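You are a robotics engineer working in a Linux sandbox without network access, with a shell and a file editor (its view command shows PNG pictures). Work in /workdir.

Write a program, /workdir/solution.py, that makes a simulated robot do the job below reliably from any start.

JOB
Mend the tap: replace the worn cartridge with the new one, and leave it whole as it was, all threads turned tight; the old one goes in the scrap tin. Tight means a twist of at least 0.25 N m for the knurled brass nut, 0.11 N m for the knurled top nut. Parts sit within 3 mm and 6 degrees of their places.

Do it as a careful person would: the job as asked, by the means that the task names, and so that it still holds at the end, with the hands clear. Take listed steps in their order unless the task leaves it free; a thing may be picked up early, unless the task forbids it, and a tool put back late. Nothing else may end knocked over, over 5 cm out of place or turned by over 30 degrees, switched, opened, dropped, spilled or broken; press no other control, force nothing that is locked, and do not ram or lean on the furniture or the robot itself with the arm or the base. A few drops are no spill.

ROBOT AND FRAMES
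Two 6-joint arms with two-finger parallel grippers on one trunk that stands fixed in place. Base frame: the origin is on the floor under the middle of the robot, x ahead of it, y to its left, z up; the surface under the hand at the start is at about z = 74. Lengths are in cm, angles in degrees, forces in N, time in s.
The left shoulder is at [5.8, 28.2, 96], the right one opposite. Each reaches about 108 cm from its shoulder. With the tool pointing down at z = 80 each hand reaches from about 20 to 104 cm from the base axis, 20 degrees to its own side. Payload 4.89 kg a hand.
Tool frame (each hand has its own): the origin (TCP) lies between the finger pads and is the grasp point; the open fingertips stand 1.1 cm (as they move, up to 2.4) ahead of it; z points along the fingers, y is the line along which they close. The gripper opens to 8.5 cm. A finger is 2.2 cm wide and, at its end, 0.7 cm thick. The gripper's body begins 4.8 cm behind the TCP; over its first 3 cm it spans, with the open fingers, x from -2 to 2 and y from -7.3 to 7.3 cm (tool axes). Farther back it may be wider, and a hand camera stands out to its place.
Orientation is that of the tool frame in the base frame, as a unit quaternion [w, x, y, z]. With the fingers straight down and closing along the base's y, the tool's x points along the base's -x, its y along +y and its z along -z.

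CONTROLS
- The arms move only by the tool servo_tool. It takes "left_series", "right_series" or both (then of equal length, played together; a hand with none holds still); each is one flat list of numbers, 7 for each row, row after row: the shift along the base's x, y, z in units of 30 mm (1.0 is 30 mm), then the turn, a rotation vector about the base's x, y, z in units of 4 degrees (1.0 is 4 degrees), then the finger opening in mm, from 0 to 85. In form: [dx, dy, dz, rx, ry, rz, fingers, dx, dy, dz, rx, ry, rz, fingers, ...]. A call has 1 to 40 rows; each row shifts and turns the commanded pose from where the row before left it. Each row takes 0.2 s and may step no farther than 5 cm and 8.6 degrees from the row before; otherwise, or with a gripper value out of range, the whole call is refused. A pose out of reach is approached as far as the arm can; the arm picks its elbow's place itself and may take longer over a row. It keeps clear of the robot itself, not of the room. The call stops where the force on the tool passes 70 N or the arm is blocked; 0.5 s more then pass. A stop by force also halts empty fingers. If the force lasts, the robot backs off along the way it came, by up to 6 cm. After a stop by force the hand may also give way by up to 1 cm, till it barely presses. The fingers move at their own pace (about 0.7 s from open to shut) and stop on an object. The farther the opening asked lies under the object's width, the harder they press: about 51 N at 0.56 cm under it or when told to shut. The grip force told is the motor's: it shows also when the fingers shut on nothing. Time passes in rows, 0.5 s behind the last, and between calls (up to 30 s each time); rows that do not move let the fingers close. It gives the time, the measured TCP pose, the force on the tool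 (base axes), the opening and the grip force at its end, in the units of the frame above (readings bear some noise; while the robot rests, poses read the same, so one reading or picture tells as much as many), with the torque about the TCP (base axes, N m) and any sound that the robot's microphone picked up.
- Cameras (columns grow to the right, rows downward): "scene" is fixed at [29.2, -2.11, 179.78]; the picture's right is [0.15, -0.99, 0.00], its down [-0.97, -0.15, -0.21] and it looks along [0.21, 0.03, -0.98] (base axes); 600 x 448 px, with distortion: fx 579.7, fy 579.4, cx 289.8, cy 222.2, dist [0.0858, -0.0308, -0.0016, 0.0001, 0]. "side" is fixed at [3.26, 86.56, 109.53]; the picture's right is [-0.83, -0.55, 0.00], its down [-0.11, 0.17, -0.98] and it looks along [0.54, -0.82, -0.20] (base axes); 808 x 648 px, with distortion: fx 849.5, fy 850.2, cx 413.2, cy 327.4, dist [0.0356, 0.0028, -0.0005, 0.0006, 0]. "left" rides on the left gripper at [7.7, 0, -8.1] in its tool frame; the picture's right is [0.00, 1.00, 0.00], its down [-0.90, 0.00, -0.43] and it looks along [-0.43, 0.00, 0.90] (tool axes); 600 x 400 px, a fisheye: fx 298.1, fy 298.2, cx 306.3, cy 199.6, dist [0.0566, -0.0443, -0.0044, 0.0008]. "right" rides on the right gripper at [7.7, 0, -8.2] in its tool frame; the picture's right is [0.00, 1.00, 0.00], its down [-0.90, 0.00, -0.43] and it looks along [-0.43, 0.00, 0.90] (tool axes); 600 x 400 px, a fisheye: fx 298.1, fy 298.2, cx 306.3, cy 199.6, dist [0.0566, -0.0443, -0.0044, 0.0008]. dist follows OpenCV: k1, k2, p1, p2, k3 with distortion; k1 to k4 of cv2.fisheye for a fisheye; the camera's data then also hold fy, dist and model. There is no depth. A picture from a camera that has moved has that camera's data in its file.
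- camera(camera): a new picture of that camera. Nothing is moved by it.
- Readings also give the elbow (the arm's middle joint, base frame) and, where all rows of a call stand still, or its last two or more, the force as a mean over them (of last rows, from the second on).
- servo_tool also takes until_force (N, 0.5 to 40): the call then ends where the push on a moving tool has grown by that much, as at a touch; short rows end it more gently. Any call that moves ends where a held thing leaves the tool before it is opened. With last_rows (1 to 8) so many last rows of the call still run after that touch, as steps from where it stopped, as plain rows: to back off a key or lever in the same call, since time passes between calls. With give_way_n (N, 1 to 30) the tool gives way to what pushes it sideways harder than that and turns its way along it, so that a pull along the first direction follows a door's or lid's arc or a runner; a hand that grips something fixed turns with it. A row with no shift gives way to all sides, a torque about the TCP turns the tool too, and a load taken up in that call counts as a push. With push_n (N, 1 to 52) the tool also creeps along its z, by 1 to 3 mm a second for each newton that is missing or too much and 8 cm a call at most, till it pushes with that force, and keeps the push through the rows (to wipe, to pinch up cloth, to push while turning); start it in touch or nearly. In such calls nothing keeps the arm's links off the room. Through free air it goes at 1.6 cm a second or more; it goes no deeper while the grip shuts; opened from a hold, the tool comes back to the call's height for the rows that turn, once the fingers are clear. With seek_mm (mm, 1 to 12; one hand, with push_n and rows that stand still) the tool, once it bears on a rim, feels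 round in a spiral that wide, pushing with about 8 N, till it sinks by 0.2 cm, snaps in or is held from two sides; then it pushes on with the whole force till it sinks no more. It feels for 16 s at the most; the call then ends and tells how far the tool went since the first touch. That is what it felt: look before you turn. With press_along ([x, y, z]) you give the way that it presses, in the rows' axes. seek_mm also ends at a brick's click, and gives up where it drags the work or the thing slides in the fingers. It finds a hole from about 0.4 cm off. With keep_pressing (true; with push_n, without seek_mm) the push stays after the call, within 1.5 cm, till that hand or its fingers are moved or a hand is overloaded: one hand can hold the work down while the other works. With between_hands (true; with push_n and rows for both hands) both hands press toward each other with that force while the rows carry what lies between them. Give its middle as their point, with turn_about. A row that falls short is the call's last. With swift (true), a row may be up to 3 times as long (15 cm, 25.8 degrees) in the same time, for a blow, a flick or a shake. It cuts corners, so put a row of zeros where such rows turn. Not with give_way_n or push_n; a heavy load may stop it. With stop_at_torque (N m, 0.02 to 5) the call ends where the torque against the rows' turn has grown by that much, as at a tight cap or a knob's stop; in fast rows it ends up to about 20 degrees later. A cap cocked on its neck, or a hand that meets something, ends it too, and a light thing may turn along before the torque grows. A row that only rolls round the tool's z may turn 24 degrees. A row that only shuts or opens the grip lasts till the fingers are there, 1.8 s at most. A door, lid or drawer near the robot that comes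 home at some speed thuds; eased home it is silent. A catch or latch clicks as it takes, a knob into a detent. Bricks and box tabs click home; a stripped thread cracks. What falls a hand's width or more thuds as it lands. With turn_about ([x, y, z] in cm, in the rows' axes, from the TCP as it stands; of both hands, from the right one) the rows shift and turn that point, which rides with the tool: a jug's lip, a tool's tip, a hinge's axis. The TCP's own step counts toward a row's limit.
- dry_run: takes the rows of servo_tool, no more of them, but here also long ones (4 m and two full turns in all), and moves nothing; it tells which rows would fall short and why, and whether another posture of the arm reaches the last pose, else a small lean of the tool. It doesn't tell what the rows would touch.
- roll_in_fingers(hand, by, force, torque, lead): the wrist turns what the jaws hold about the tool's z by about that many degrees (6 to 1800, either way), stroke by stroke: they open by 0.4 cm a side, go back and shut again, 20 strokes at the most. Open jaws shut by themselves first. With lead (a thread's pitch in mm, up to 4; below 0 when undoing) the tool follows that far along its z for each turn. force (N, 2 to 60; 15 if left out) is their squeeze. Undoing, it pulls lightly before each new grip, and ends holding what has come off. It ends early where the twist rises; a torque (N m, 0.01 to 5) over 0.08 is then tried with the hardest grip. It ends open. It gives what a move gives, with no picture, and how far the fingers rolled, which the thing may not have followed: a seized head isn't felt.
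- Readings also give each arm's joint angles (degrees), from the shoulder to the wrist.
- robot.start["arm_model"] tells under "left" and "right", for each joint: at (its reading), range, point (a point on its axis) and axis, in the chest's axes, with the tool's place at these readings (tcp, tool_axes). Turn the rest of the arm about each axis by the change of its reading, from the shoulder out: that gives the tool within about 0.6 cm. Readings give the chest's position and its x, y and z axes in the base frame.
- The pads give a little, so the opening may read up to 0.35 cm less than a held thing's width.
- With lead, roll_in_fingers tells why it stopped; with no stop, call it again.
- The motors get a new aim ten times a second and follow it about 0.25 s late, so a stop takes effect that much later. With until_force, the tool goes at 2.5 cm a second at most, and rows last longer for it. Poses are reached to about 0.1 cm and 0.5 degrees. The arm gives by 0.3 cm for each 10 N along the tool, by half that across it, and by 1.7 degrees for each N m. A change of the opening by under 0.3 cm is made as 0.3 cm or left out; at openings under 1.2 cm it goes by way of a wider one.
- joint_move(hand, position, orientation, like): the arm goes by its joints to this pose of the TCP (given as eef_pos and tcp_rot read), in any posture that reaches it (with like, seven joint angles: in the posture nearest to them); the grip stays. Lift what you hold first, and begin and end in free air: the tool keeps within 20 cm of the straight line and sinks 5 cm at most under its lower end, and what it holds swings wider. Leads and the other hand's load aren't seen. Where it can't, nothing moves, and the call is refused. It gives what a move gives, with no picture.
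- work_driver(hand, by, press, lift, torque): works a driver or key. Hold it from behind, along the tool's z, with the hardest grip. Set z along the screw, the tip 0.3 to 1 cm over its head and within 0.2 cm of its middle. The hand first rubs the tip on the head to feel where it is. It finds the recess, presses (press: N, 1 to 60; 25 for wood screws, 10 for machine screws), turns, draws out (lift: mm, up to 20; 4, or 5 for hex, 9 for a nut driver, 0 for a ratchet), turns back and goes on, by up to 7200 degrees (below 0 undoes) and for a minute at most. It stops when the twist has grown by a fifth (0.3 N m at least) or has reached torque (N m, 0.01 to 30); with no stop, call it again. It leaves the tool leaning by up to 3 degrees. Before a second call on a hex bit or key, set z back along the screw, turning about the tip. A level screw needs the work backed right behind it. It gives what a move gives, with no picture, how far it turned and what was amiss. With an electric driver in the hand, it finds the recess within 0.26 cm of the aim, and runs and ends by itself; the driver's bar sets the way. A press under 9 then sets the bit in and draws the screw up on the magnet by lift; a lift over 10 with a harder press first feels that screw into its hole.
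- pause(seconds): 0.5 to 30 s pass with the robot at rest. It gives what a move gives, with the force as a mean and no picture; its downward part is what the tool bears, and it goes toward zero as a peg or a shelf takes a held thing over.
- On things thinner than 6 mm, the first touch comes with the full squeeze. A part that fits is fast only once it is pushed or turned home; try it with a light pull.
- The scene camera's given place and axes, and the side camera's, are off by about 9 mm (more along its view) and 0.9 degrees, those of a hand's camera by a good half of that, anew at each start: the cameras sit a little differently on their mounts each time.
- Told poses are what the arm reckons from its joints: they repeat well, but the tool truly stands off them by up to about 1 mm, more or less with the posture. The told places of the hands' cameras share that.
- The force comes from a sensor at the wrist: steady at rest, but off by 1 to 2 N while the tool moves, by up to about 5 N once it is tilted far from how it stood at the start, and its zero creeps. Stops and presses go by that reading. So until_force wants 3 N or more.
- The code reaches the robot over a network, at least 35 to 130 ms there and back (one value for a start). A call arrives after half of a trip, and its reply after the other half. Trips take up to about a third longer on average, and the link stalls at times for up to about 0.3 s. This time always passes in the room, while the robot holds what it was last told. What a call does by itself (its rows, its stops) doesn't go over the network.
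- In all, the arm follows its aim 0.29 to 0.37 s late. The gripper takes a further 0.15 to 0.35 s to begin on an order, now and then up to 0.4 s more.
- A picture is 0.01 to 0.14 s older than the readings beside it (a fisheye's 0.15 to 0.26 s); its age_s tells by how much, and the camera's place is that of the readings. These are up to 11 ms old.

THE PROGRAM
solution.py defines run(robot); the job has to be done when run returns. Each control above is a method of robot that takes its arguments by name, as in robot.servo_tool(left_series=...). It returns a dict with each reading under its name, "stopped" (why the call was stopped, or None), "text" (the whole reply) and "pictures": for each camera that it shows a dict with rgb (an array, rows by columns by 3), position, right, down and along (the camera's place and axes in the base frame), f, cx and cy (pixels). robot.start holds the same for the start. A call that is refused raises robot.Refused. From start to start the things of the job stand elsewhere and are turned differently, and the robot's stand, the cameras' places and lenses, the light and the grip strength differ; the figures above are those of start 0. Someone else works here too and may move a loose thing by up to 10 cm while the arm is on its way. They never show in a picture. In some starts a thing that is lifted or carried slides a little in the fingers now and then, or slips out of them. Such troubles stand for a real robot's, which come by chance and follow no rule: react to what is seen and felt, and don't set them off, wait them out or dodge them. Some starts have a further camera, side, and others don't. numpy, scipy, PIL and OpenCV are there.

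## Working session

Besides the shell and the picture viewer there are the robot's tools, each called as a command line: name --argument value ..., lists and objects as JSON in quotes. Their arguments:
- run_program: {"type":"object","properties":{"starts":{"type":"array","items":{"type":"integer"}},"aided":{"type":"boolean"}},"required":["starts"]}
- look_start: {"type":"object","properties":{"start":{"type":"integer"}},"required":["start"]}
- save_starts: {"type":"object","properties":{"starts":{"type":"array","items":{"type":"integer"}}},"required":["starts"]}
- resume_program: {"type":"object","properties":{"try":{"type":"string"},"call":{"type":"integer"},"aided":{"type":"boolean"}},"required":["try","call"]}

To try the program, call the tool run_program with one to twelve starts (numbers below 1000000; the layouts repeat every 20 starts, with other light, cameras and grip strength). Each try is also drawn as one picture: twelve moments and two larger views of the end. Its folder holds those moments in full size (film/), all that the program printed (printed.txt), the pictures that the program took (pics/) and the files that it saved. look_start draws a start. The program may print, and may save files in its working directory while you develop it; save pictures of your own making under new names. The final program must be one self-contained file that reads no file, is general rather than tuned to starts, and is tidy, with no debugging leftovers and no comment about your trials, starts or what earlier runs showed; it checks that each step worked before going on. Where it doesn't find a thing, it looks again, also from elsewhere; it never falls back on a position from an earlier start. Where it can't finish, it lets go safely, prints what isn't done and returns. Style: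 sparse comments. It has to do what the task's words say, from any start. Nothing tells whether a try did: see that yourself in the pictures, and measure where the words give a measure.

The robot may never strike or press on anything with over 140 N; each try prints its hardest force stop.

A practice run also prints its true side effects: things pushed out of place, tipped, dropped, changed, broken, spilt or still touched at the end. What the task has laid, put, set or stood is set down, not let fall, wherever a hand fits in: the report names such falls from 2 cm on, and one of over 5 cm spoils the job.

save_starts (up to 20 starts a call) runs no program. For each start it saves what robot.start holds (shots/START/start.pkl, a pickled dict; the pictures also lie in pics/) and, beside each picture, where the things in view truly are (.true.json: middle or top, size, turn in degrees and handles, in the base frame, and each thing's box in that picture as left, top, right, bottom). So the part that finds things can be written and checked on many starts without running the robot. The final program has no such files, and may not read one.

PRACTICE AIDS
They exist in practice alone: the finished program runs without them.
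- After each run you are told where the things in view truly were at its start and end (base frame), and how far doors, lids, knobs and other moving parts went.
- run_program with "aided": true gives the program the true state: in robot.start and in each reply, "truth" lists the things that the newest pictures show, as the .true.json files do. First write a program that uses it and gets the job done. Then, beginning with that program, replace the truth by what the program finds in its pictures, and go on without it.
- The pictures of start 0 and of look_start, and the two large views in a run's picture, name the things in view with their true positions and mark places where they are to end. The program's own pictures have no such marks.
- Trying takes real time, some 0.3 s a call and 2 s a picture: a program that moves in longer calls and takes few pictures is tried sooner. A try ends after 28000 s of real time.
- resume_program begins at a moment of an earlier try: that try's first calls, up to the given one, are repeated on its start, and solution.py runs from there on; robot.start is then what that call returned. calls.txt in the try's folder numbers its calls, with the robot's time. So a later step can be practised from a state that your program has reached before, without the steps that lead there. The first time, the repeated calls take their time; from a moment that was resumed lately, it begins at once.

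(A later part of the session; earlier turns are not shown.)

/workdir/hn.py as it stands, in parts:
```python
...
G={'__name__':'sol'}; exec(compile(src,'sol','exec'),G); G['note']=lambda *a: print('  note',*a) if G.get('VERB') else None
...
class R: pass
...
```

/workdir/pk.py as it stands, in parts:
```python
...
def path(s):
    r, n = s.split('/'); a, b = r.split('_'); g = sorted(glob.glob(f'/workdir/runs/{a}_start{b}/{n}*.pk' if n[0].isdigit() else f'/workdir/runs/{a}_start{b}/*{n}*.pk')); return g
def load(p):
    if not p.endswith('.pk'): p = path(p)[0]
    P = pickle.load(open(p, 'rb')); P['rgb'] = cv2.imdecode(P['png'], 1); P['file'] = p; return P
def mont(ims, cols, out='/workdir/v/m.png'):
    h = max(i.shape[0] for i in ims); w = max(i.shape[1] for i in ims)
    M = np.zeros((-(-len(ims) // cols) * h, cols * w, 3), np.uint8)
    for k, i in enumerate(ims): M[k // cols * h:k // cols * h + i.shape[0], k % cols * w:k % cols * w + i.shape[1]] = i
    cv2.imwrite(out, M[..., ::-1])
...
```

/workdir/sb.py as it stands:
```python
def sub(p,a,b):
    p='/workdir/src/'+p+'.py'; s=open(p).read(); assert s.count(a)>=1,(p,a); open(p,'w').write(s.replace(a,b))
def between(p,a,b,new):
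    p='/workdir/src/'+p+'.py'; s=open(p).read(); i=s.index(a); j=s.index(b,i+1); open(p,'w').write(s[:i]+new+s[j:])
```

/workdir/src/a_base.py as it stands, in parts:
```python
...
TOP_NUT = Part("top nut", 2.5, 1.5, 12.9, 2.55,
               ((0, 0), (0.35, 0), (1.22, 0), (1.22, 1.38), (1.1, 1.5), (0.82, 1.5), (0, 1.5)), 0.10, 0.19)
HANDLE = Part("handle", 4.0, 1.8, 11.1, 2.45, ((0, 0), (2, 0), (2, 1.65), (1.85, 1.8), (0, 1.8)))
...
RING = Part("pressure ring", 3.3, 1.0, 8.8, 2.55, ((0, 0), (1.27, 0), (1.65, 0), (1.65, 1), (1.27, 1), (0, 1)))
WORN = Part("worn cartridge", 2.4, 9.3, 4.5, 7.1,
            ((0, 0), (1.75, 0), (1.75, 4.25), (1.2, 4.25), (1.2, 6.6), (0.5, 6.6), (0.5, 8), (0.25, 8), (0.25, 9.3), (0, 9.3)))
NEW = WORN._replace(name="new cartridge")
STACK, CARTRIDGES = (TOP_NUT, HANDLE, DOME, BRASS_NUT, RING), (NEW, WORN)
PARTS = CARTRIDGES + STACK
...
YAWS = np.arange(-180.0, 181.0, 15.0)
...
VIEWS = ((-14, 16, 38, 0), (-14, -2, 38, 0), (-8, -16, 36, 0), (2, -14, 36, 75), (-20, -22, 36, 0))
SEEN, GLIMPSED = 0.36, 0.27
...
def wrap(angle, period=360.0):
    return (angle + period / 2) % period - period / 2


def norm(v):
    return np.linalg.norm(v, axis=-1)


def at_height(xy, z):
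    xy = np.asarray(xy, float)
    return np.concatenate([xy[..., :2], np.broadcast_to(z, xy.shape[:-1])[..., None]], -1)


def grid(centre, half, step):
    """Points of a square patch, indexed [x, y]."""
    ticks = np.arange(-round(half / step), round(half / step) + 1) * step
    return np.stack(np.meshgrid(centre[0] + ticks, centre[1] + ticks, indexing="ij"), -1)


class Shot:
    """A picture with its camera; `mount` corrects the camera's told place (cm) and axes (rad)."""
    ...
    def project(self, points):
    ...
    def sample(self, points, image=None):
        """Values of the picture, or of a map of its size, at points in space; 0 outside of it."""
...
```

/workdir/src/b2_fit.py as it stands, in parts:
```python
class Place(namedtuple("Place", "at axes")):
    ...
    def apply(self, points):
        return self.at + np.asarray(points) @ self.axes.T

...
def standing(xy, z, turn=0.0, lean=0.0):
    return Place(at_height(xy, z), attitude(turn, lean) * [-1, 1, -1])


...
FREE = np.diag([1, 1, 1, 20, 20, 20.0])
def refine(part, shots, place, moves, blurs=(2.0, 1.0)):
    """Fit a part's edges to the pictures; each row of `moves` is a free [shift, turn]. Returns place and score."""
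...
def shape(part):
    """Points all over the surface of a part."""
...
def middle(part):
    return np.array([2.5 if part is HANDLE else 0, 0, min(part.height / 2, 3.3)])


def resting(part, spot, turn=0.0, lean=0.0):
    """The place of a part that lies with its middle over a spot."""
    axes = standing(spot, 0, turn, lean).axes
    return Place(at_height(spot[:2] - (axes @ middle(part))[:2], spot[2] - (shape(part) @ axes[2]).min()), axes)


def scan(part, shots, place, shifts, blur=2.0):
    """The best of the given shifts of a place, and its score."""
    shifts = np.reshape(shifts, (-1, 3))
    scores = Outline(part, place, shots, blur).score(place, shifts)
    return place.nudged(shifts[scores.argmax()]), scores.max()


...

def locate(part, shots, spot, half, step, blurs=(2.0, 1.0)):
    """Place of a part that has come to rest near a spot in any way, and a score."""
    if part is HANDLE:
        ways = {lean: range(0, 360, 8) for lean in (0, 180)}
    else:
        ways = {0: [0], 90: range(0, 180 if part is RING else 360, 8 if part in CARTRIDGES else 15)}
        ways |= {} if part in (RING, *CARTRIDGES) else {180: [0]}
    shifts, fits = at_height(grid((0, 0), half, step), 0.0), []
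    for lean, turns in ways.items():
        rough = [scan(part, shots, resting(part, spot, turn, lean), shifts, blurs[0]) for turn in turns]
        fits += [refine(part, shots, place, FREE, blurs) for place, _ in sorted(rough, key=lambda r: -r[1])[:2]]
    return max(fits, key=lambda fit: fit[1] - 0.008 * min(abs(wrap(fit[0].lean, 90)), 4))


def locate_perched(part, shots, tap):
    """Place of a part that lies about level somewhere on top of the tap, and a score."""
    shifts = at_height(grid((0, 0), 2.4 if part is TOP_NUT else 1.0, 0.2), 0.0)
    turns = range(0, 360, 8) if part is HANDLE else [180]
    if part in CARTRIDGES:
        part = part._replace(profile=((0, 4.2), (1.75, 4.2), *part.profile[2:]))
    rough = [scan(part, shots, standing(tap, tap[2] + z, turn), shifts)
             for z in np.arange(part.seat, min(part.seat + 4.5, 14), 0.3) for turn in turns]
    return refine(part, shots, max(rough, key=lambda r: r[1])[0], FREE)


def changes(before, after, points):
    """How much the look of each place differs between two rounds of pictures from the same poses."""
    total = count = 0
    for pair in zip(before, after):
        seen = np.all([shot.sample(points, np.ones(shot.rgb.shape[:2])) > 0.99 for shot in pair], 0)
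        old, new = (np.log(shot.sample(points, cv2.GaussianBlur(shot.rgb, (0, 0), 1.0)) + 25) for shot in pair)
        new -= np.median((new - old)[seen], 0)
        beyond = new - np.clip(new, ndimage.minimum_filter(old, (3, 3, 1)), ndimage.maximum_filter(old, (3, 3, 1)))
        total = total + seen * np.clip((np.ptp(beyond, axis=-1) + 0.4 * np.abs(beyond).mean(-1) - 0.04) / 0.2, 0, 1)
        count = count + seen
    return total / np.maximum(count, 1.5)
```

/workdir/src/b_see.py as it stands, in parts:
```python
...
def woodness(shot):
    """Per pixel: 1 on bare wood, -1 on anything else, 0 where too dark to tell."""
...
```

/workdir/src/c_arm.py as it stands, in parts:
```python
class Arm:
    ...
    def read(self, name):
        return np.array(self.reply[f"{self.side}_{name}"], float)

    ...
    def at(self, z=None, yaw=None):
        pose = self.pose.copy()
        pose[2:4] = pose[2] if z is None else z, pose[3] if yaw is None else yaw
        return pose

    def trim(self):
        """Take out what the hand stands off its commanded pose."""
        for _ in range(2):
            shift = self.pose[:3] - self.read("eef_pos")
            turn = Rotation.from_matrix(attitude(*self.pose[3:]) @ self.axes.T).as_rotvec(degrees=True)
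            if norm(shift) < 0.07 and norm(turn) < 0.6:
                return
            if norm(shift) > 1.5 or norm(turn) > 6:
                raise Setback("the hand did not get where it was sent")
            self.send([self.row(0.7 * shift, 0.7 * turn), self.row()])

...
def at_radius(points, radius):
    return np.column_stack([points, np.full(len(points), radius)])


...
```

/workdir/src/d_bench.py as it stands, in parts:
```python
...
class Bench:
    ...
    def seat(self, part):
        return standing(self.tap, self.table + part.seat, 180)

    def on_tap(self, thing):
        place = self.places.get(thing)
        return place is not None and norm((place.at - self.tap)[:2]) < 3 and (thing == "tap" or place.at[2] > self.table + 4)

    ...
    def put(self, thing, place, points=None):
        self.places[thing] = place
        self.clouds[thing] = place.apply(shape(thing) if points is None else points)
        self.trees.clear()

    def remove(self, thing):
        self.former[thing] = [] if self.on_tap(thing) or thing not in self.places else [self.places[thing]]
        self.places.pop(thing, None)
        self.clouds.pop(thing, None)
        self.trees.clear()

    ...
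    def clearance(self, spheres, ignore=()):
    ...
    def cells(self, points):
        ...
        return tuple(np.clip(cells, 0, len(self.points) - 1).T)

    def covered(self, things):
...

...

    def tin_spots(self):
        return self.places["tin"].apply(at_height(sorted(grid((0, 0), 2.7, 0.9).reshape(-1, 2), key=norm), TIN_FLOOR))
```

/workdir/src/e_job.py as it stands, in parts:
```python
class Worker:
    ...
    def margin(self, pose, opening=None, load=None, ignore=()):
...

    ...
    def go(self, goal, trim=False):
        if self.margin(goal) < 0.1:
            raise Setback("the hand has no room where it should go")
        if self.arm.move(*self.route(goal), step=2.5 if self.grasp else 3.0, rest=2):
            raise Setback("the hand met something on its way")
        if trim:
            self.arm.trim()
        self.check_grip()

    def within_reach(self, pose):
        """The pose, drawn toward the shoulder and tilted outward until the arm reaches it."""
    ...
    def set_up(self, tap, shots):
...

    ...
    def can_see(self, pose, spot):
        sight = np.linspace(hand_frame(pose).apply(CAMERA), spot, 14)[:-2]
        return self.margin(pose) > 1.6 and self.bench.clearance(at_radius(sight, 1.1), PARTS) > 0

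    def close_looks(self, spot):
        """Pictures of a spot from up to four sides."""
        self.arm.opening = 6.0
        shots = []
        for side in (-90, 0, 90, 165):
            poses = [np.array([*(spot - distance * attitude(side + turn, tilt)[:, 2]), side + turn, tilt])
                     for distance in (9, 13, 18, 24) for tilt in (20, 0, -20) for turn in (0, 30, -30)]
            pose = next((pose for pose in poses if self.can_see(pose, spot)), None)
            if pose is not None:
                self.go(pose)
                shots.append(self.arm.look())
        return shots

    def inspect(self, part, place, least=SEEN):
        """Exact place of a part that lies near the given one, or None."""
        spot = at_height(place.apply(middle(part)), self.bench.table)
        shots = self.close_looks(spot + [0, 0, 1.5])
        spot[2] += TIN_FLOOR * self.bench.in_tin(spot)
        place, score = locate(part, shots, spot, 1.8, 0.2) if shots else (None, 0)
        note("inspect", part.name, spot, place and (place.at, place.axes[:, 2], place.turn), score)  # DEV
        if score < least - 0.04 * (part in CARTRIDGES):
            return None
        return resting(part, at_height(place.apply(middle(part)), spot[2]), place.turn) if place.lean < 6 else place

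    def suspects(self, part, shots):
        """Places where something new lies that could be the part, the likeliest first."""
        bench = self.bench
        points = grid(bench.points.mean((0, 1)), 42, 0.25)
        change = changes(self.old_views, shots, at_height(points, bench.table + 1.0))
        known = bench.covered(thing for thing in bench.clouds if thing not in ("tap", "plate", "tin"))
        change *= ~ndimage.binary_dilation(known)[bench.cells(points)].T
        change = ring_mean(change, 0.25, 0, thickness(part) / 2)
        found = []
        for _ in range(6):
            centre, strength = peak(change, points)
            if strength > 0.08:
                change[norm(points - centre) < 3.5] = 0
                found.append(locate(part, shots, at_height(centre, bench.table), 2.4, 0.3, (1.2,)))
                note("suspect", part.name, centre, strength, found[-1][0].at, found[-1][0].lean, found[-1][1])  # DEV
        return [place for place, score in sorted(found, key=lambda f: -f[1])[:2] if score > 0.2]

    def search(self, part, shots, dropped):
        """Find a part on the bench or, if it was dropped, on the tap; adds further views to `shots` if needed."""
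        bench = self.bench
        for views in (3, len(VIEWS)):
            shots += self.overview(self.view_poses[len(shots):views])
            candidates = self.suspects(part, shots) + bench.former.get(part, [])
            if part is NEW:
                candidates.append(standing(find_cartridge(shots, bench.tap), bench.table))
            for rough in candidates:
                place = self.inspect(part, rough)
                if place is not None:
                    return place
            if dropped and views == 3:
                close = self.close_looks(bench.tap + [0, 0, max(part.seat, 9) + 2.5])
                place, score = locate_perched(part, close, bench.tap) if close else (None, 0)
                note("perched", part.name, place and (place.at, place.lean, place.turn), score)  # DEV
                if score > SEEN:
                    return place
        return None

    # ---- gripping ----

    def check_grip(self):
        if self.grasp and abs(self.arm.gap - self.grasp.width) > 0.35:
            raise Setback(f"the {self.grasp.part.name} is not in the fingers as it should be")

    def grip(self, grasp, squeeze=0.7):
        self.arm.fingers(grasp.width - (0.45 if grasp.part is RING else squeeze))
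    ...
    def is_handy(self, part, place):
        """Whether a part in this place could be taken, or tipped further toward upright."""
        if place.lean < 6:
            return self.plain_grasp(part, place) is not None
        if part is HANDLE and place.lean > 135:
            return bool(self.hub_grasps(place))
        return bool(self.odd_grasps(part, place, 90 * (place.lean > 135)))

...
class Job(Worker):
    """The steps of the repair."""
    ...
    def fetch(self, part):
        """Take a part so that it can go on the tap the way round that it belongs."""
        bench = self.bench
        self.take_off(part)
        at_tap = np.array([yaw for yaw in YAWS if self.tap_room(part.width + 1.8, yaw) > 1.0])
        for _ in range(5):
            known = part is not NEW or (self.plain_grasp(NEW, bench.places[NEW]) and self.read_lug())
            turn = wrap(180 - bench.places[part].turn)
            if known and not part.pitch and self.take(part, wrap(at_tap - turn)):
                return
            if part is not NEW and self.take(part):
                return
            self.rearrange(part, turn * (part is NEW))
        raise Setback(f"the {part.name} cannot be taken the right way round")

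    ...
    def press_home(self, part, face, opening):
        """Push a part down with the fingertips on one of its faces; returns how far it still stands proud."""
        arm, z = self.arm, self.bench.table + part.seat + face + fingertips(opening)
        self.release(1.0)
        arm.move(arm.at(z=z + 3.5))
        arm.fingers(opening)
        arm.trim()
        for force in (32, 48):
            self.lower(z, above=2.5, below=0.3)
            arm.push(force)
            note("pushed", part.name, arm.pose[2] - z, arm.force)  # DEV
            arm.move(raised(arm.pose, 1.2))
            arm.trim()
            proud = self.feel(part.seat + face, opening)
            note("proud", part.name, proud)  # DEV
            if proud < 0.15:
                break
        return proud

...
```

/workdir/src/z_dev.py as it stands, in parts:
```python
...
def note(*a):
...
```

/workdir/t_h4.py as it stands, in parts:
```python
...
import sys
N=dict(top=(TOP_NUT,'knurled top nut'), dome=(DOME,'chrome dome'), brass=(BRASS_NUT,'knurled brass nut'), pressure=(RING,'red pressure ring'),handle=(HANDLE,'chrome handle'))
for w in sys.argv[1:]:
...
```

View /workdir/v/m.png

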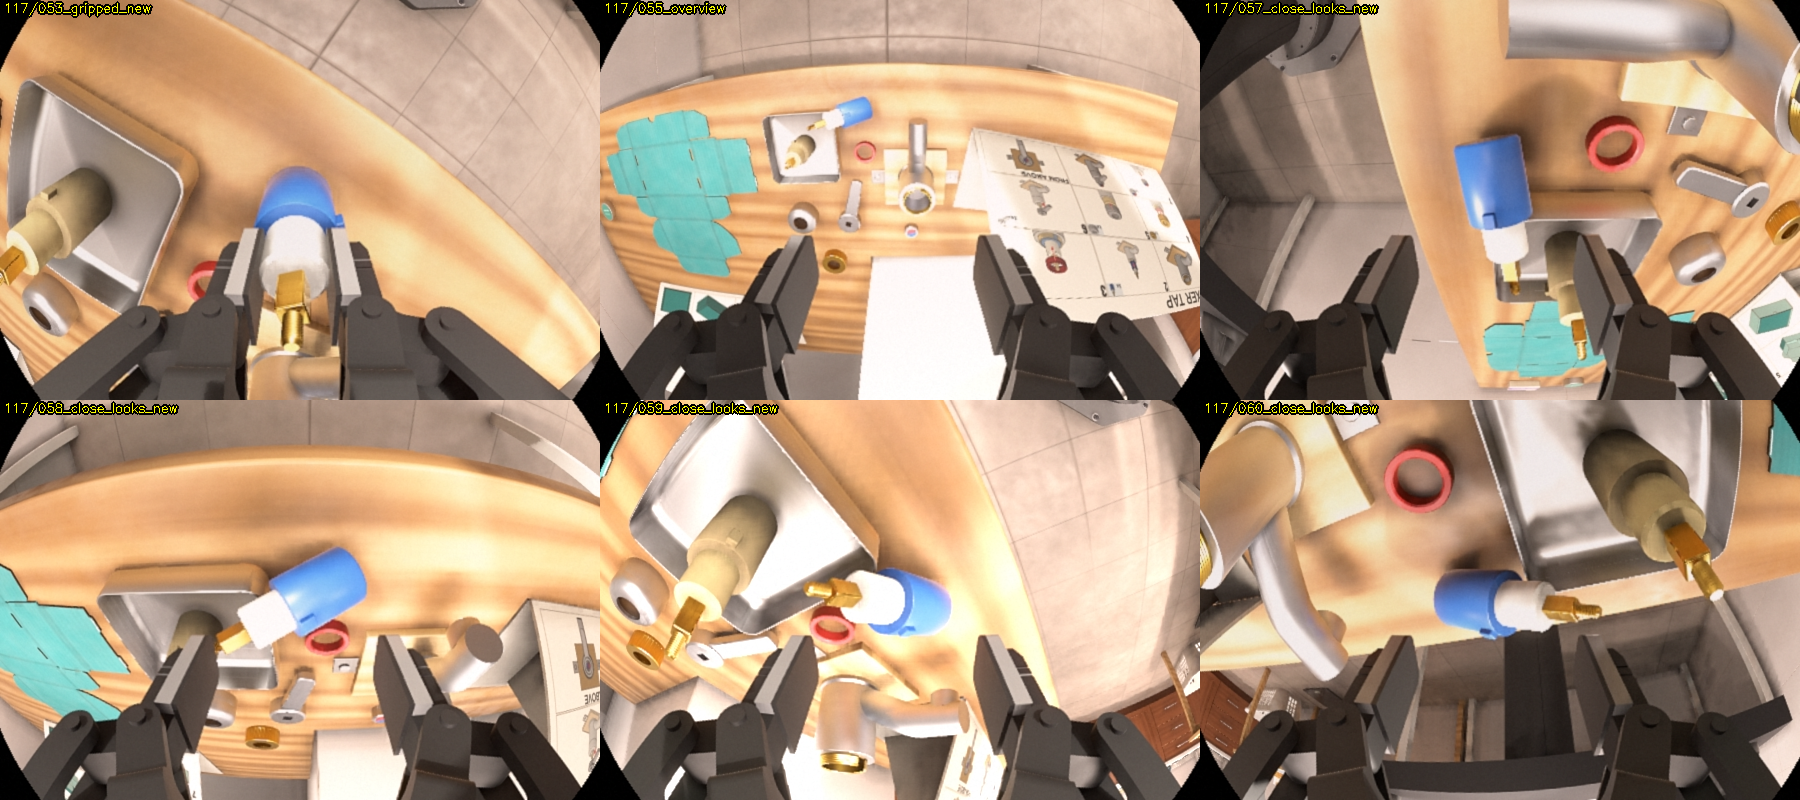

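```bash
cd /workdir; cat src/z_scen.py; cat mk.sh; cat hn.py; cat t_dbg.py; cat sb.py; python pk.py 3 1 024_116/051 024_116/052 024_116/053; ls
```

```text
def _steps(self):
    def off(part):
        self.pull_off(part); self.is_handy = lambda part, place: bool(self.hub_grasps(place)); self.park(); del self.is_handy
    def invert(part):
        note('invert ok', self.turn_over(self.inspect(part, self.bench.places[part]))); self.bench.remove(part)
    return [("survey", self.survey), ("a", self.take_off, TOP_NUT), ("b", off, HANDLE), ("invert", invert, HANDLE), ("fit handle", self.put_on, HANDLE)]
Job.steps = _steps
#!/bin/sh
cd /workdir; cat src/a_base.py src/b_see.py src/b2_fit.py src/c_arm.py src/d_bench.py src/e_job.py src/z_dev.py > solution.py; python3 -m pyflakes solution.py 2>/dev/null; python3 -c "import solution"
# offline harness
import pk, tl, numpy as np, cv2, pickle, glob, time
src=''.join(open(f'/workdir/src/{n}.py').read() for n in ('a_base','b_see','b2_fit','c_arm','d_bench','e_job'))
G={'__name__':'sol'}; exec(compile(src,'sol','exec'),G); G['note']=lambda *a: print('  note',*a) if G.get('VERB') else None
globals().update({k:v for k,v in G.items() if not k.startswith('__')})
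np.set_printoptions(precision=2, suppress=True, linewidth=200)
class R: pass
def job_from(run, start_pkl=None):
    n=int(run.split('_')[1])%20
    r=R(); r.start=pickle.load(open(glob.glob(f'/workdir/shots/{n}/start.pkl')[0],'rb'))
    job=Job(r); fs=pk.path(run+'/overview'); last=pk.load(fs[5]); mount=last['mount']
    if last['side']=='left': job.arms.reverse()
    job.arm=job.arms[0]; job.arm.mount=mount
    shots=[Shot(pk.load(f),mount) for f in fs[:5]]
    t=[t for t in pk.load(fs[0])['truth']+pk.load(fs[1])['truth'] if t['name']=='chrome dome'][0]; tap=np.array([*t['centre'][:2],74.0])
    job.view_poses=[job.within_reach([*(tap+o),yaw,5]) for *o,yaw in VIEWS]
    job.first_views=shots; job.set_up(tap,shots)
    return job,[Shot(pk.load(f),mount) for f in fs]
def draw(job,sc=4,extra=()):
    b=job.bench; im=np.where(b.bare[...,None],np.uint8([200,170,120]),np.uint8([40,40,40])); im[b.covered(b.clouds)]=(60,90,220)
    for pts,col in extra:
        if len(pts): im[b.cells(pts)]=col
    return cv2.resize(im[::-1,::-1].copy(),None,fx=sc,fy=sc,interpolation=cv2.INTER_NEAREST)
import sys; sys.argv=['x','0','0']
exec(open('t_plan.py').read().split('for run in RUNS')[0])
def setup(run):
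    job,_=job_from(run); job.__class__=Sim; b=job.bench; fake(job.arm); job.arm.pose=job.view_poses[1].copy()
    for part in STACK:
        g=Grasp(part,b.places[part],grip_pose(part,b.places[part],15)); b.remove(part); b.put(part,g.place_at(job.parking(g,0,15)))
    b.remove(WORN); b.put(WORN,standing(b.tin_spots()[0],b.table+TIN_FLOOR)); return job
def case(run,part,lean,xy,turn):
    job=setup(run); b=job.bench; b.remove(part)
    if part not in CARTRIDGES: b.put(NEW,b.seat(NEW))
    b.put(part,resting(part,b.tap+[*xy,0],turn,lean)); tr=[]
    try:
        for i in range(6):
            tr.append(b.places[part].apply(middle(part))); job.arm.pose=job.view_poses[1].copy(); job.rearrange(part,0,part is WORN)
    except Setback as e: print(e)
    pl=b.places[part]; print(run,part.name,b.tap,[(t-b.tap)[:2].round() for t in tr], [len(job.odd_grasps(part,pl,g)) for g in (0,90,180)])
    return pk.label(draw(job,3,[(np.array(tr),(255,255,0)),(b.clouds[part],(255,0,0))])[60:-60,30:-30],run)
if __name__=='__main__':
  pk.mont([case('019_3',NEW,90,(13.7,-13.7),-49),case('017_5',NEW,90,(7,1.2),-80),case('019_3',TOP_NUT,90,(-13.6,15.8),-88),case('019_7',DOME,90,(4.3,-12),-116),case('018_12',WORN,90,(2.4,-11.2),63),case('019_3',RING,90,(-7.6,-2.9),68)],3)
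def sub(p,a,b):
    p='/workdir/src/'+p+'.py'; s=open(p).read(); assert s.count(a)>=1,(p,a); open(p,'w').write(s.replace(a,b))
def between(p,a,b,new):
    p='/workdir/src/'+p+'.py'; s=open(p).read(); i=s.index(a); j=s.index(b,i+1); open(p,'w').write(s[:i]+new+s[j:])
dev.py
dr.py
hn.py
lg.py
mk.sh
mont.py
moved.py
ov.py
pics
pk.py
runs
sb.py
see.py
see2.py
shots
slides.py
sm.py
solution.py
src
src_v1
start0
t1.py
t_acc.py
t_dbg.py
t_h.py
t_h2.py
t_h3.py
t_h4.py
t_neck.py
t_ov.py
t_plan.py
t_prof.py
t_sd.py
t_tin.py
t_x.py
tl.py
v
```

View /workdir/v/m.png

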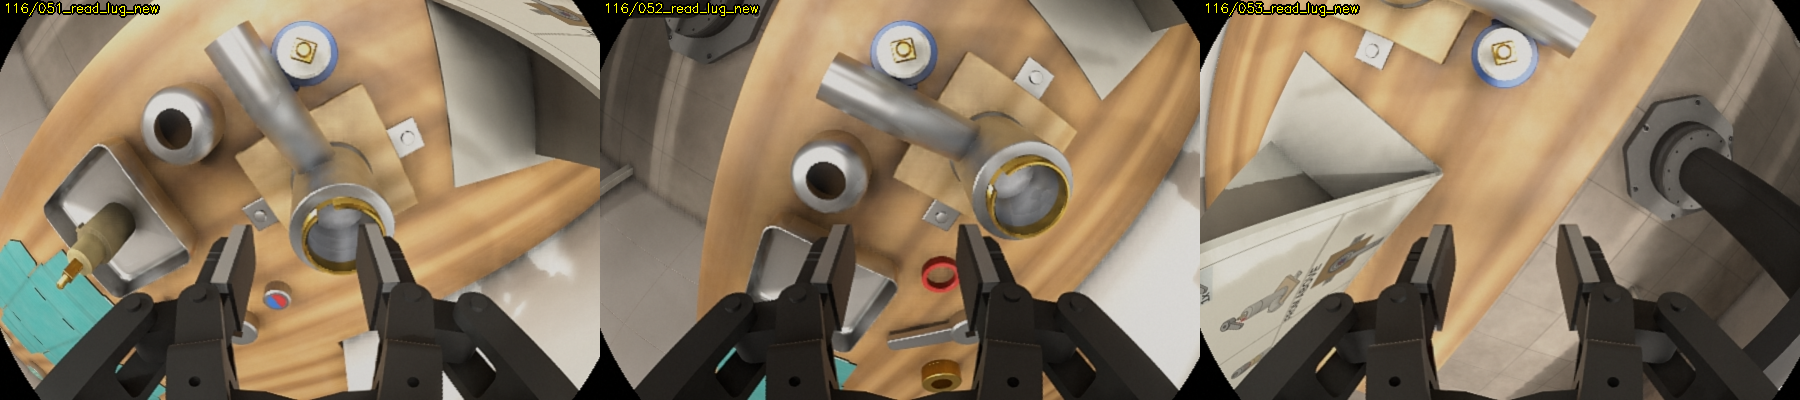

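```bash
cd /workdir; cat > t_sp.py <<'E'
from hn import *
import json
def shot(p): P=pk.load(p); return Shot(P,P['mount'])
ims=[]
tap=None
for run,ids,tap in (('024_117',('058','059','060'),None),):
    for l in open('runs/024_start117/log.txt'):
        if 'pic 013' in l or 'pic 012' in l: print(l)
import re
E
grep -n "slide\|gripped_top" runs/024_start117/log.txt | head -3; python pk.py 3 1.0 024_117/058 024_117/060 024_111/109 024_111/106 024_111/107 024_111/135
```

```text
37:[ 157.8]   pic 018_gripped_top [ 73.02   2.96  90.14 135.08  -0.03]
```

View /workdir/v/m.png

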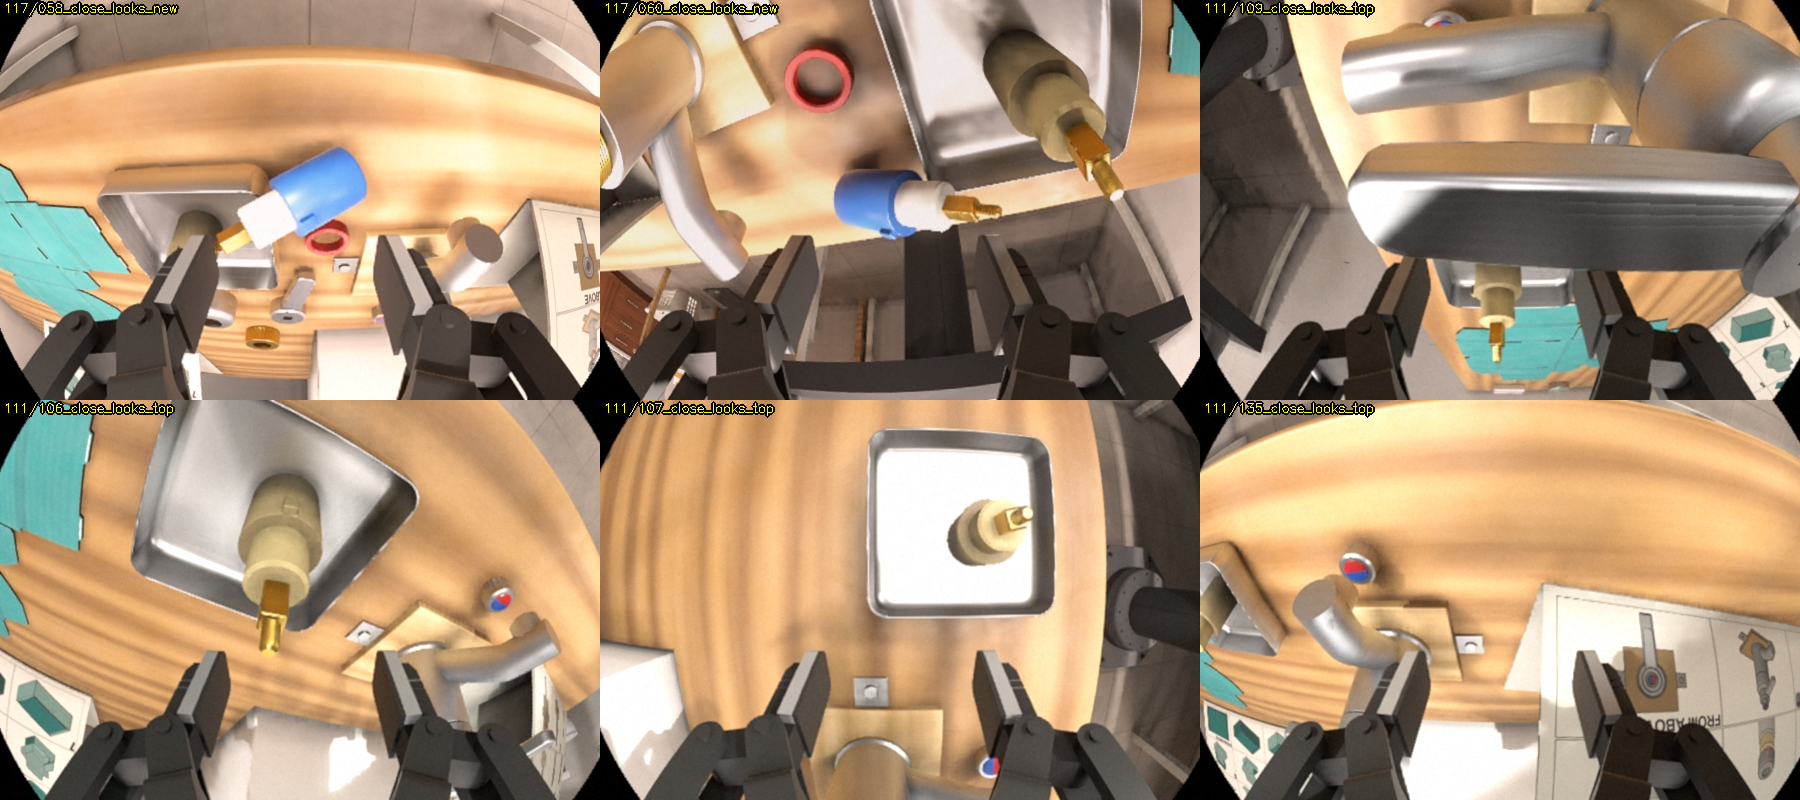

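```bash
cd /workdir; cat > t_sp.py <<'E'
from hn import *
def shot(p): P=pk.load(p); return Shot(P,P['mount'])
taps={'024_117':np.array([73.03,2.96,74.]),'024_111':np.array([82.99,4.49,74.])}
def tube(a,b,r):
    a,b=np.array(a,float),np.array(b,float); d=(b-a)/norm(b-a); u=np.array([0,1.,0]); v=np.cross(d,u)
    return np.array([p+r*(np.cos(t)*u+np.sin(t)*v) for p in np.linspace(a,b,4) for t in np.radians(range(0,360,15))])
M=np.vstack([tube((-2.5,0,4.9),(-7,0,6.2),1.1),tube((-7,0,6.2),(-11.5,0,6.0),1.1),tube((-10.1,0,5),(-10.1,0,4.2),0.9)])
ims=[]
for p in ('024_117/057','024_117/059','024_117/060','024_111/109','024_111/106','024_111/135'):
    s=shot(p); im=cv2.resize(s.rgb,None,fx=2,fy=2,interpolation=cv2.INTER_CUBIC); px=s.project(M+taps[p[:7]])*2+0.5
    for q in px: cv2.circle(im,tuple(int(round(c)) for c in q),1,(0,255,0),-1)
    c=np.clip(px.mean(0).astype(int),[300,200],[900,600]); ims.append(im[c[1]-200:c[1]+200,c[0]-300:c[0]+300])
pk.mont(ims,3)
E
grep "gripped_top" runs/024_start111/log.txt | head -1; python t_sp.py
```

```text
[ 163.7]   pic 018_gripped_top [ 83.     2.96  90.22 120.    -0.11]
```

View /workdir/v/m.png

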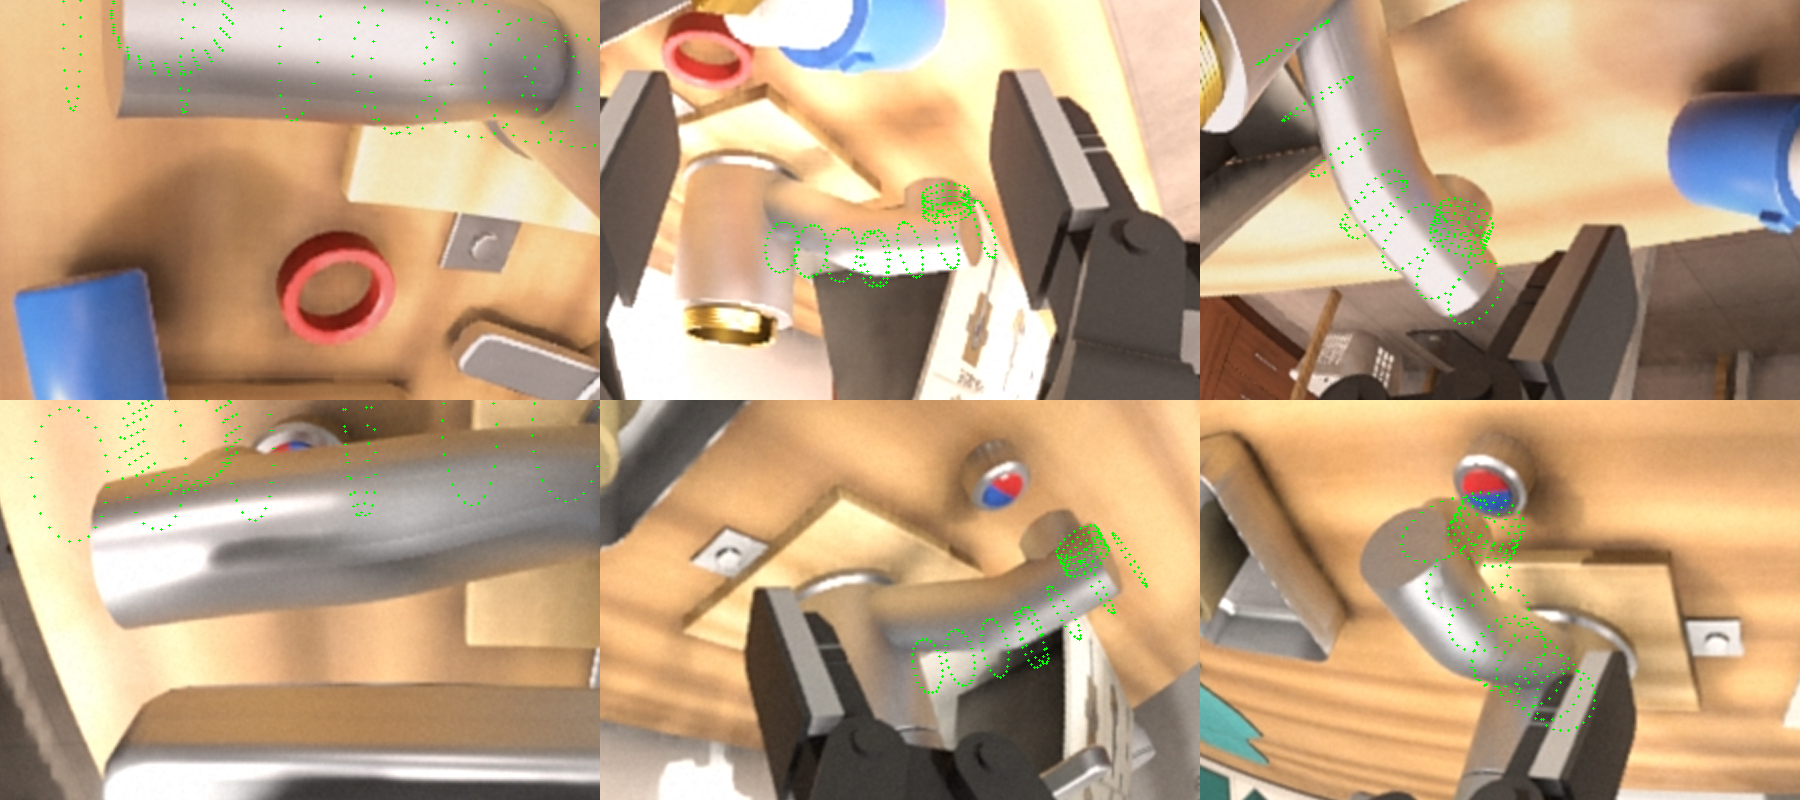

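```bash
cd /workdir; for s in 111 116 103 105 107 108 110; do echo $s $(grep -E "pushed|proud|fitted|ease" runs/024_start$s/log.txt | sed -E 's/\[ *[0-9.]+\] //; s/  +/ /g; s/ cartridge//; s/pressure //' | grep -E "dome|handle|brass|top" | tr '\n' ';'); done
```

```text
111 ease brass nut 0 0 0 0.08;fitted brass nut 0.04;ease dome 0 0 0 0.11;pushed dome 0.04 [-4.25 2.75 27.34];proud dome 0.12;fitted dome 0.12;ease handle 0 0 0 0.00;fitted handle 0.00;
116 ease brass nut 0 0 0 0.06;fitted brass nut 0.07;ease dome 0 0 0 0.12;pushed dome -0.02 [-4.2 -2.45 28.35];proud dome 0.02;fitted dome 0.02;ease handle 0 0 0 0.01;fitted handle 0.00;ease top nut 0 0 0 -0.05;fitted top nut 0.02;
103 ease brass nut 0 0 0 0.06;fitted brass nut 0.05;ease dome 0 0 0 0.14;pushed dome -0.06 [-5.51 1.85 26.71];proud dome -0.00;fitted dome -0.00;ease handle 0 0 0 0.01;fitted handle 0.00;ease top nut 0 0 0 0.00;fitted top nut -0.02;
105 ease brass nut 0 0 0 0.37;fitted brass nut 0.08;ease dome 0 0 0 0.09;pushed dome -0.03 [-5.82 1.95 27.39];proud dome -0.00;fitted dome -0.00;ease handle 0 0 0 0.07;fitted handle 0.00;ease top nut 0 0 0 -0.02;fitted top nut 0.00;
107 ease brass nut 0 0 0 -0.01;fitted brass nut 0.04;ease dome 0 0 0 0.07;pushed dome -0.07 [-5.3 1.66 26.87];proud dome -0.01;fitted dome -0.01;ease handle 0 0 0 0.01;fitted handle 0.00;ease top nut 0 0 0 0.02;fitted top nut 0.01;
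108 ease brass nut 0 0 0 -0.01;fitted brass nut 0.06;ease dome 0 0 0 0.15;pushed dome -0.06 [-4.84 -1.75 28.58];proud dome 0.02;fitted dome 0.02;ease handle 0 0 0 -0.08;fitted handle 0.00;ease top nut 0 0 0 -0.02;fitted top nut 0.00;
110 ease brass nut 0 0 0 0.05;fitted brass nut 0.08;ease dome 0 0 0 0.07;pushed dome -0.04 [-4.59 -4.19 27.49];proud dome 0.02;fitted dome 0.02;ease handle 0 0 0 0.01;fitted handle 0.00;ease top nut 0 0 0 0.00;fitted top nut 0.00;
```

```bash
cd /workdir; cat > ed1.py <<'E'
from sb import *
sub('e_job','if proud < 0.15:','if proud < 0.07:')
sub('e_job','at_tap = np.array([yaw for yaw in YAWS if','at_tap = np.array([yaw for yaw in YAWS[1:-1] if')
sub('c_arm','''    def trim(self):
        """Take out what the hand stands off its commanded pose."""''','''    def trim(self, slack=1.0):
        """Take out what the hand stands off its commanded pose."""''')
sub('c_arm','if norm(shift) < 0.07 and norm(turn) < 0.6:','if norm(shift) < 0.07 * slack and norm(turn) < 0.6 * slack:')
sub('e_job','''        if trim:
            self.arm.trim()
        self.check_grip()
''','''        self.arm.trim(1 if trim else 4)
        self.check_grip()
''')
between('b2_fit','def locate(','def locate_perched','''def locate(part, shots, spot, half, step, blurs=(2.0, 1.0), hints=()):
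    """Place of a part that has come to rest near a spot in any way, and a score."""
    if part is HANDLE:
        ways = {lean: range(0, 360, 8) for lean in (0, 180)}
    elif part in CARTRIDGES:
        ways = {0: [0], 90: range(0, 360, 8), 60: range(0, 360, 12)}
    else:
        ways = {0: [0], 90: range(0, 180, 15)} if part is RING else {0: [0], 90: range(0, 360, 15), 180: [0]}
    shifts = at_height(grid((0, 0), half, step), 0.0)
    starts = [scan(part, shots, hint, shifts, blurs[0])[0] for hint in hints]
    for lean, turns in ways.items():
        rough = [scan(part, shots, resting(part, spot, turn, lean), shifts, blurs[0]) for turn in turns]
        starts += [place for place, _ in sorted(rough, key=lambda r: -r[1])[:2]]
    fits = [refine(part, shots, place, FREE, blurs) for place in starts]
    return max(fits, key=lambda fit: fit[1] - 0.008 * min(abs(wrap(fit[0].lean, 90)), 4))


''')
s=open('src/b2_fit.py').read(); s=s[:s.index('def changes(')]+'''def unhidden(shot, cloud):
    """Per pixel: 1 where none of a cloud of points is in view."""
    mask = np.ones(shot.rgb.shape[:2], np.uint8)
    for pixel, radius in zip(shot.project(cloud).astype(int), 0.6 * shot.K[0, 0] / norm(cloud - shot.place)):
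        cv2.circle(mask, pixel.tolist(), int(radius), 0, -1)
    return mask


def changes(before, after, points, cloud):
    """How much each place looks as if something new lay there; the pictures come in pairs from the same poses."""
    total = count = 0
    for pair in zip(before, after):
        seen = np.all([shot.sample(points, unhidden(shot, cloud)) > 0.99 for shot in pair], 0)
        old, new = (np.log(shot.sample(points, cv2.GaussianBlur(shot.rgb, (0, 0), 1.0)) + 25) for shot in pair)
        new -= np.median((new - old)[seen], 0)
        beyond = new - np.clip(new, ndimage.minimum_filter(old, (3, 3, 1)), ndimage.maximum_filter(old, (3, 3, 1)))
        change = np.clip((np.ptp(beyond, axis=-1) + 0.4 * np.abs(beyond).mean(-1) - 0.04) / 0.2, 0, 1)
        total = total + seen * change * (0.65 - 0.35 * pair[1].sample(points, woodness(pair[1])))
        count = count + seen
    return total / np.maximum(count, 1.5)
'''
open('src/b2_fit.py','w').write(s)
sub('e_job','''        change = changes(self.old_views, shots, at_height(points, bench.table + 1.0))
        known = bench.covered(thing for thing in bench.clouds if thing not in ("tap", "plate", "tin"))
        change *= ~ndimage.binary_dilation(known)[bench.cells(points)].T
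''','''        known = np.concatenate([cloud for thing, cloud in bench.clouds.items() if thing not in ("plate", "tin")])
        change = changes(self.old_views, shots, at_height(points, bench.table + 1.0), known)
''')
sub('e_job','place, score = locate(part, shots, spot, 1.8, 0.2) if shots','place, score = locate(part, shots, spot, 1.8, 0.2, hints=[place]) if shots')
sub('e_job','''        return resting(part, at_height(place.apply(middle(part)), spot[2]), place.turn) if place.lean < 6 else place
''','''        if place.lean < 6:
            floor = spot[2] if place.at[2] < spot[2] + 0.6 else place.at[2]
            return resting(part, at_height(place.apply(middle(part)), floor), place.turn)
        return place
''')
sub('e_job','''        return self.margin(pose) > 1.6 and self.bench.clearance(at_radius(sight, 1.1), PARTS) > 0
''','''        loose = tuple(part for part in PARTS if not self.bench.on_tap(part) or spot[2] > self.bench.table + 4)
        return self.margin(pose) > 1.6 and self.bench.clearance(at_radius(sight, 1.1), loose) > 0
''')
sub('e_job','for tilt in (20, 0, -20) for turn in (0, 30, -30)]','for tilt in (20, 0, -20, 40) for turn in (0, 30, -30)]')
sub('e_job','''                if score > SEEN:
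                    return place
        return None
''','''                if score > SEEN:
                    return place
        for nook in bench.nooks():
            close = self.close_looks(nook + [0, 0, 1.5])
            rough, score = locate(part, close, nook, 4.5, 0.3) if close else (None, 0)
            note("nook", part.name, nook, rough and (rough.at, rough.lean), score)  # DEV
            place = self.inspect(part, rough) if score > GLIMPSED else None
            if place is not None:
                return place
        return None
''')
sub('d_bench','''    def tin_spots(self):''','''    def nooks(self):
        """Places where a small part is hidden from above or from the front."""
        offsets = (("tap", (-8, 0, 0)), ("tap", (7, 0, 0)), ("tin", (0, 0, 0)), ("leaflet", (0, -19, 0)))
        return [self.places[thing].apply(offset) for thing, offset in offsets if thing in self.places]

    def tin_spots(self):''')
E
python ed1.py; ./mk.sh
cat > t_se.py <<'E'
# offline search test from an unaided run: run, tap, old views, new views, part, known places
from hn import *
import re
def shot(p): P=pk.load(p); return Shot(P,P['mount'])
def job_un(run,tap):
    n=int(run.split('_')[1])%20
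    r=R(); r.start=pickle.load(open(f'/workdir/shots/{n}/start.pkl','rb'))
    job=Job(r); fs=pk.path(run+'/overview'); last=pk.load(fs[5]); mount=last['mount']
    if last['side']=='left': job.arms.reverse()
    job.arm=job.arms[0]; job.arm.mount=mount
    shots=[Shot(pk.load(f),mount) for f in fs[:5]]; tap=np.array(tap,float)
    job.view_poses=[job.within_reach([*(tap+o),yaw,5]) for *o,yaw in VIEWS]; job.old_views=shots; job.set_up(tap,shots); return job
G['VERB']=1
if __name__=='__main__':
    job=job_un('024_111',(83,2.96,74)); b=job.bench
    b.remove(TOP_NUT); b.put(NEW,b.seat(NEW)); b.put(WORN,standing(b.tin_spots()[0],74.35))
    job.old_views[:3]=[shot('024_111/%03d'%i) for i in (84,85,86)]
    for ids in ((88,89,90),(88,89,90,103,104),(163,164,165)):
        t=time.time(); print([(p.at,p.lean) for p in job.suspects(TOP_NUT,[shot('024_111/%03d'%i) for i in ids])],time.time()-t)
    job=job_un('024_117',(73.03,2.96,74)); b=job.bench
    for p in PARTS: b.remove(p)
    b.put(WORN,standing(b.tin_spots()[0],74.35))
    job.old_views[:3]=[shot('024_117/%03d'%i) for i in (48,49,50)]
    t=time.time(); s=job.suspects(NEW,[shot('024_117/%03d'%i) for i in (54,55,56)]); print(time.time()-t)
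    close=[shot('024_117/%03d'%i) for i in (57,58,59,60)]
    for h in ([],s[:1]):
        t=time.time(); p,sc=locate(NEW,close,at_height(s[0].apply(middle(NEW)),74),1.8,0.2,hints=h); print(p.at,p.lean,p.apply([0,0,4.65]),sc,time.time()-t)
E
python t_se.py
```

```text
  note find_leaflet [87.75 33.96] -10.5 0.5364539623260498
  note find_wall [112.5   16.46] 0.0 0.4986688196659088
  note find_tin [ 77.   -14.54] 0.0 0.7763627767562866
  note cartridge [74.53  7.14 74.  ] 0.3347171826704133
  note suspect top nut [77.75 -4.79] 0.14079464972019196 [78.41 -5.9  74.7 ] 94.28069350831042 0.34264967166673943
  note suspect top nut [120.5  -30.54] 0.1073872521519661 [121.69 -31.56  75.29] 100.16760978396911 0.35496964017984994
[(array([121.69, -31.56,  75.29]), np.float64(100.16760978396911)), (array([78.41, -5.9 , 74.7 ]), np.float64(94.28069350831042))] 1.1139671802520752
  note suspect top nut [74.    1.71] 0.13556121289730072 [73.54  3.37 75.32] 91.39648806574785 0.24385296727855796
  note suspect top nut [ 75.   -12.54] 0.12420980632305145 [ 75.28 -13.2   76.  ] 160.88671625352097 0.3603328222351506
  note suspect top nut [77.75 -4.79] 0.1045570969581604 [77.3  -7.67 75.81] 101.86192830697426 0.3142666356290106
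  note suspect top nut [120.5  -30.54] 0.08054043352603912 [121.94 -27.53  76.01] 84.59292340113657 0.3260496140039856
[(array([ 75.28, -13.2 ,  76.  ]), np.float64(160.88671625352097)), (array([121.94, -27.53,  76.01]), np.float64(84.59292340113657))] 3.071673631668091
  note suspect top nut [ 99.25 -15.04] 0.22356265783309937 [100.03 -12.47  75.16] 90.46111994685673 0.20136479941102106
  note suspect top nut [108.5  -27.54] 0.2212802767753601 [109.48 -27.96  76.67] 96.37806219349073 0.3591564637392199
  note suspect top nut [118.75 -28.04] 0.21810123324394226 [119.5  -26.66  75.49] 77.85273095050962 0.34541798956461417
  note suspect top nut [98.    1.71] 0.21388091146945953 [97.83  4.23 76.79] 91.82976332815441 0.2531265015705987
  note suspect top nut [122.5  -28.79] 0.19866067171096802 [125.13 -29.76  74.62] 96.0614441130014 0.4354470931254449
  note suspect top nut [115.25 -27.54] 0.19404253363609314 [117.61 -27.34  75.93] 119.21107989602396 0.351464747742682
[(array([125.13, -29.76,  74.62]), np.float64(96.0614441130014)), (array([109.48, -27.96,  76.67]), np.float64(96.37806219349073))] 2.2904927730560303
  note find_leaflet [74.78 31.96] -8.25 0.6307600140571594
  note find_wall [103.03  16.46] 0.0 0.4403250515460968
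  note find_tin [ 67.03 -14.54] 0.0 0.9470874667167664
  note cartridge [60.71 -3.9  74.  ] 0.46190973901274607
  note suspect new cartridge [62.28 -7.29] 0.9997170567512512 [61.21 -4.45 75.24] 58.945508114537 0.49265506346838245
  note suspect new cartridge [60.78 -4.04] 0.5759108662605286 [61.17 -4.4  75.35] 59.87123263700123 0.48546270445745465
  note suspect new cartridge [ 62.78 -10.79] 0.5037007927894592 [61.45 -5.12 75.6 ] 91.60198769365968 0.27735369767365975
  note suspect new cartridge [64.28 -4.29] 0.15182343125343323 [61.18 -4.4  75.35] 59.96494137811116 0.49202794183309223
  note suspect new cartridge [58.78 -7.04] 0.10122722387313843 [61.17 -4.39 75.34] 59.68622078392578 0.4900780470482417
  note suspect new cartridge [ 64.28 -14.04] 0.08291235566139221 [ 67.12 -14.83  74.43] 1.511623330173973 0.4237213158151408
8.238044738769531
[61.18 -4.3  75.43] 60.315935440091884 [62.   -8.26 77.73] 0.47185316807545064 2.390072822570801
[61.18 -4.3  75.43] 60.315935440091884 [62.   -8.26 77.73] 0.47185316807545064 2.167196273803711
```

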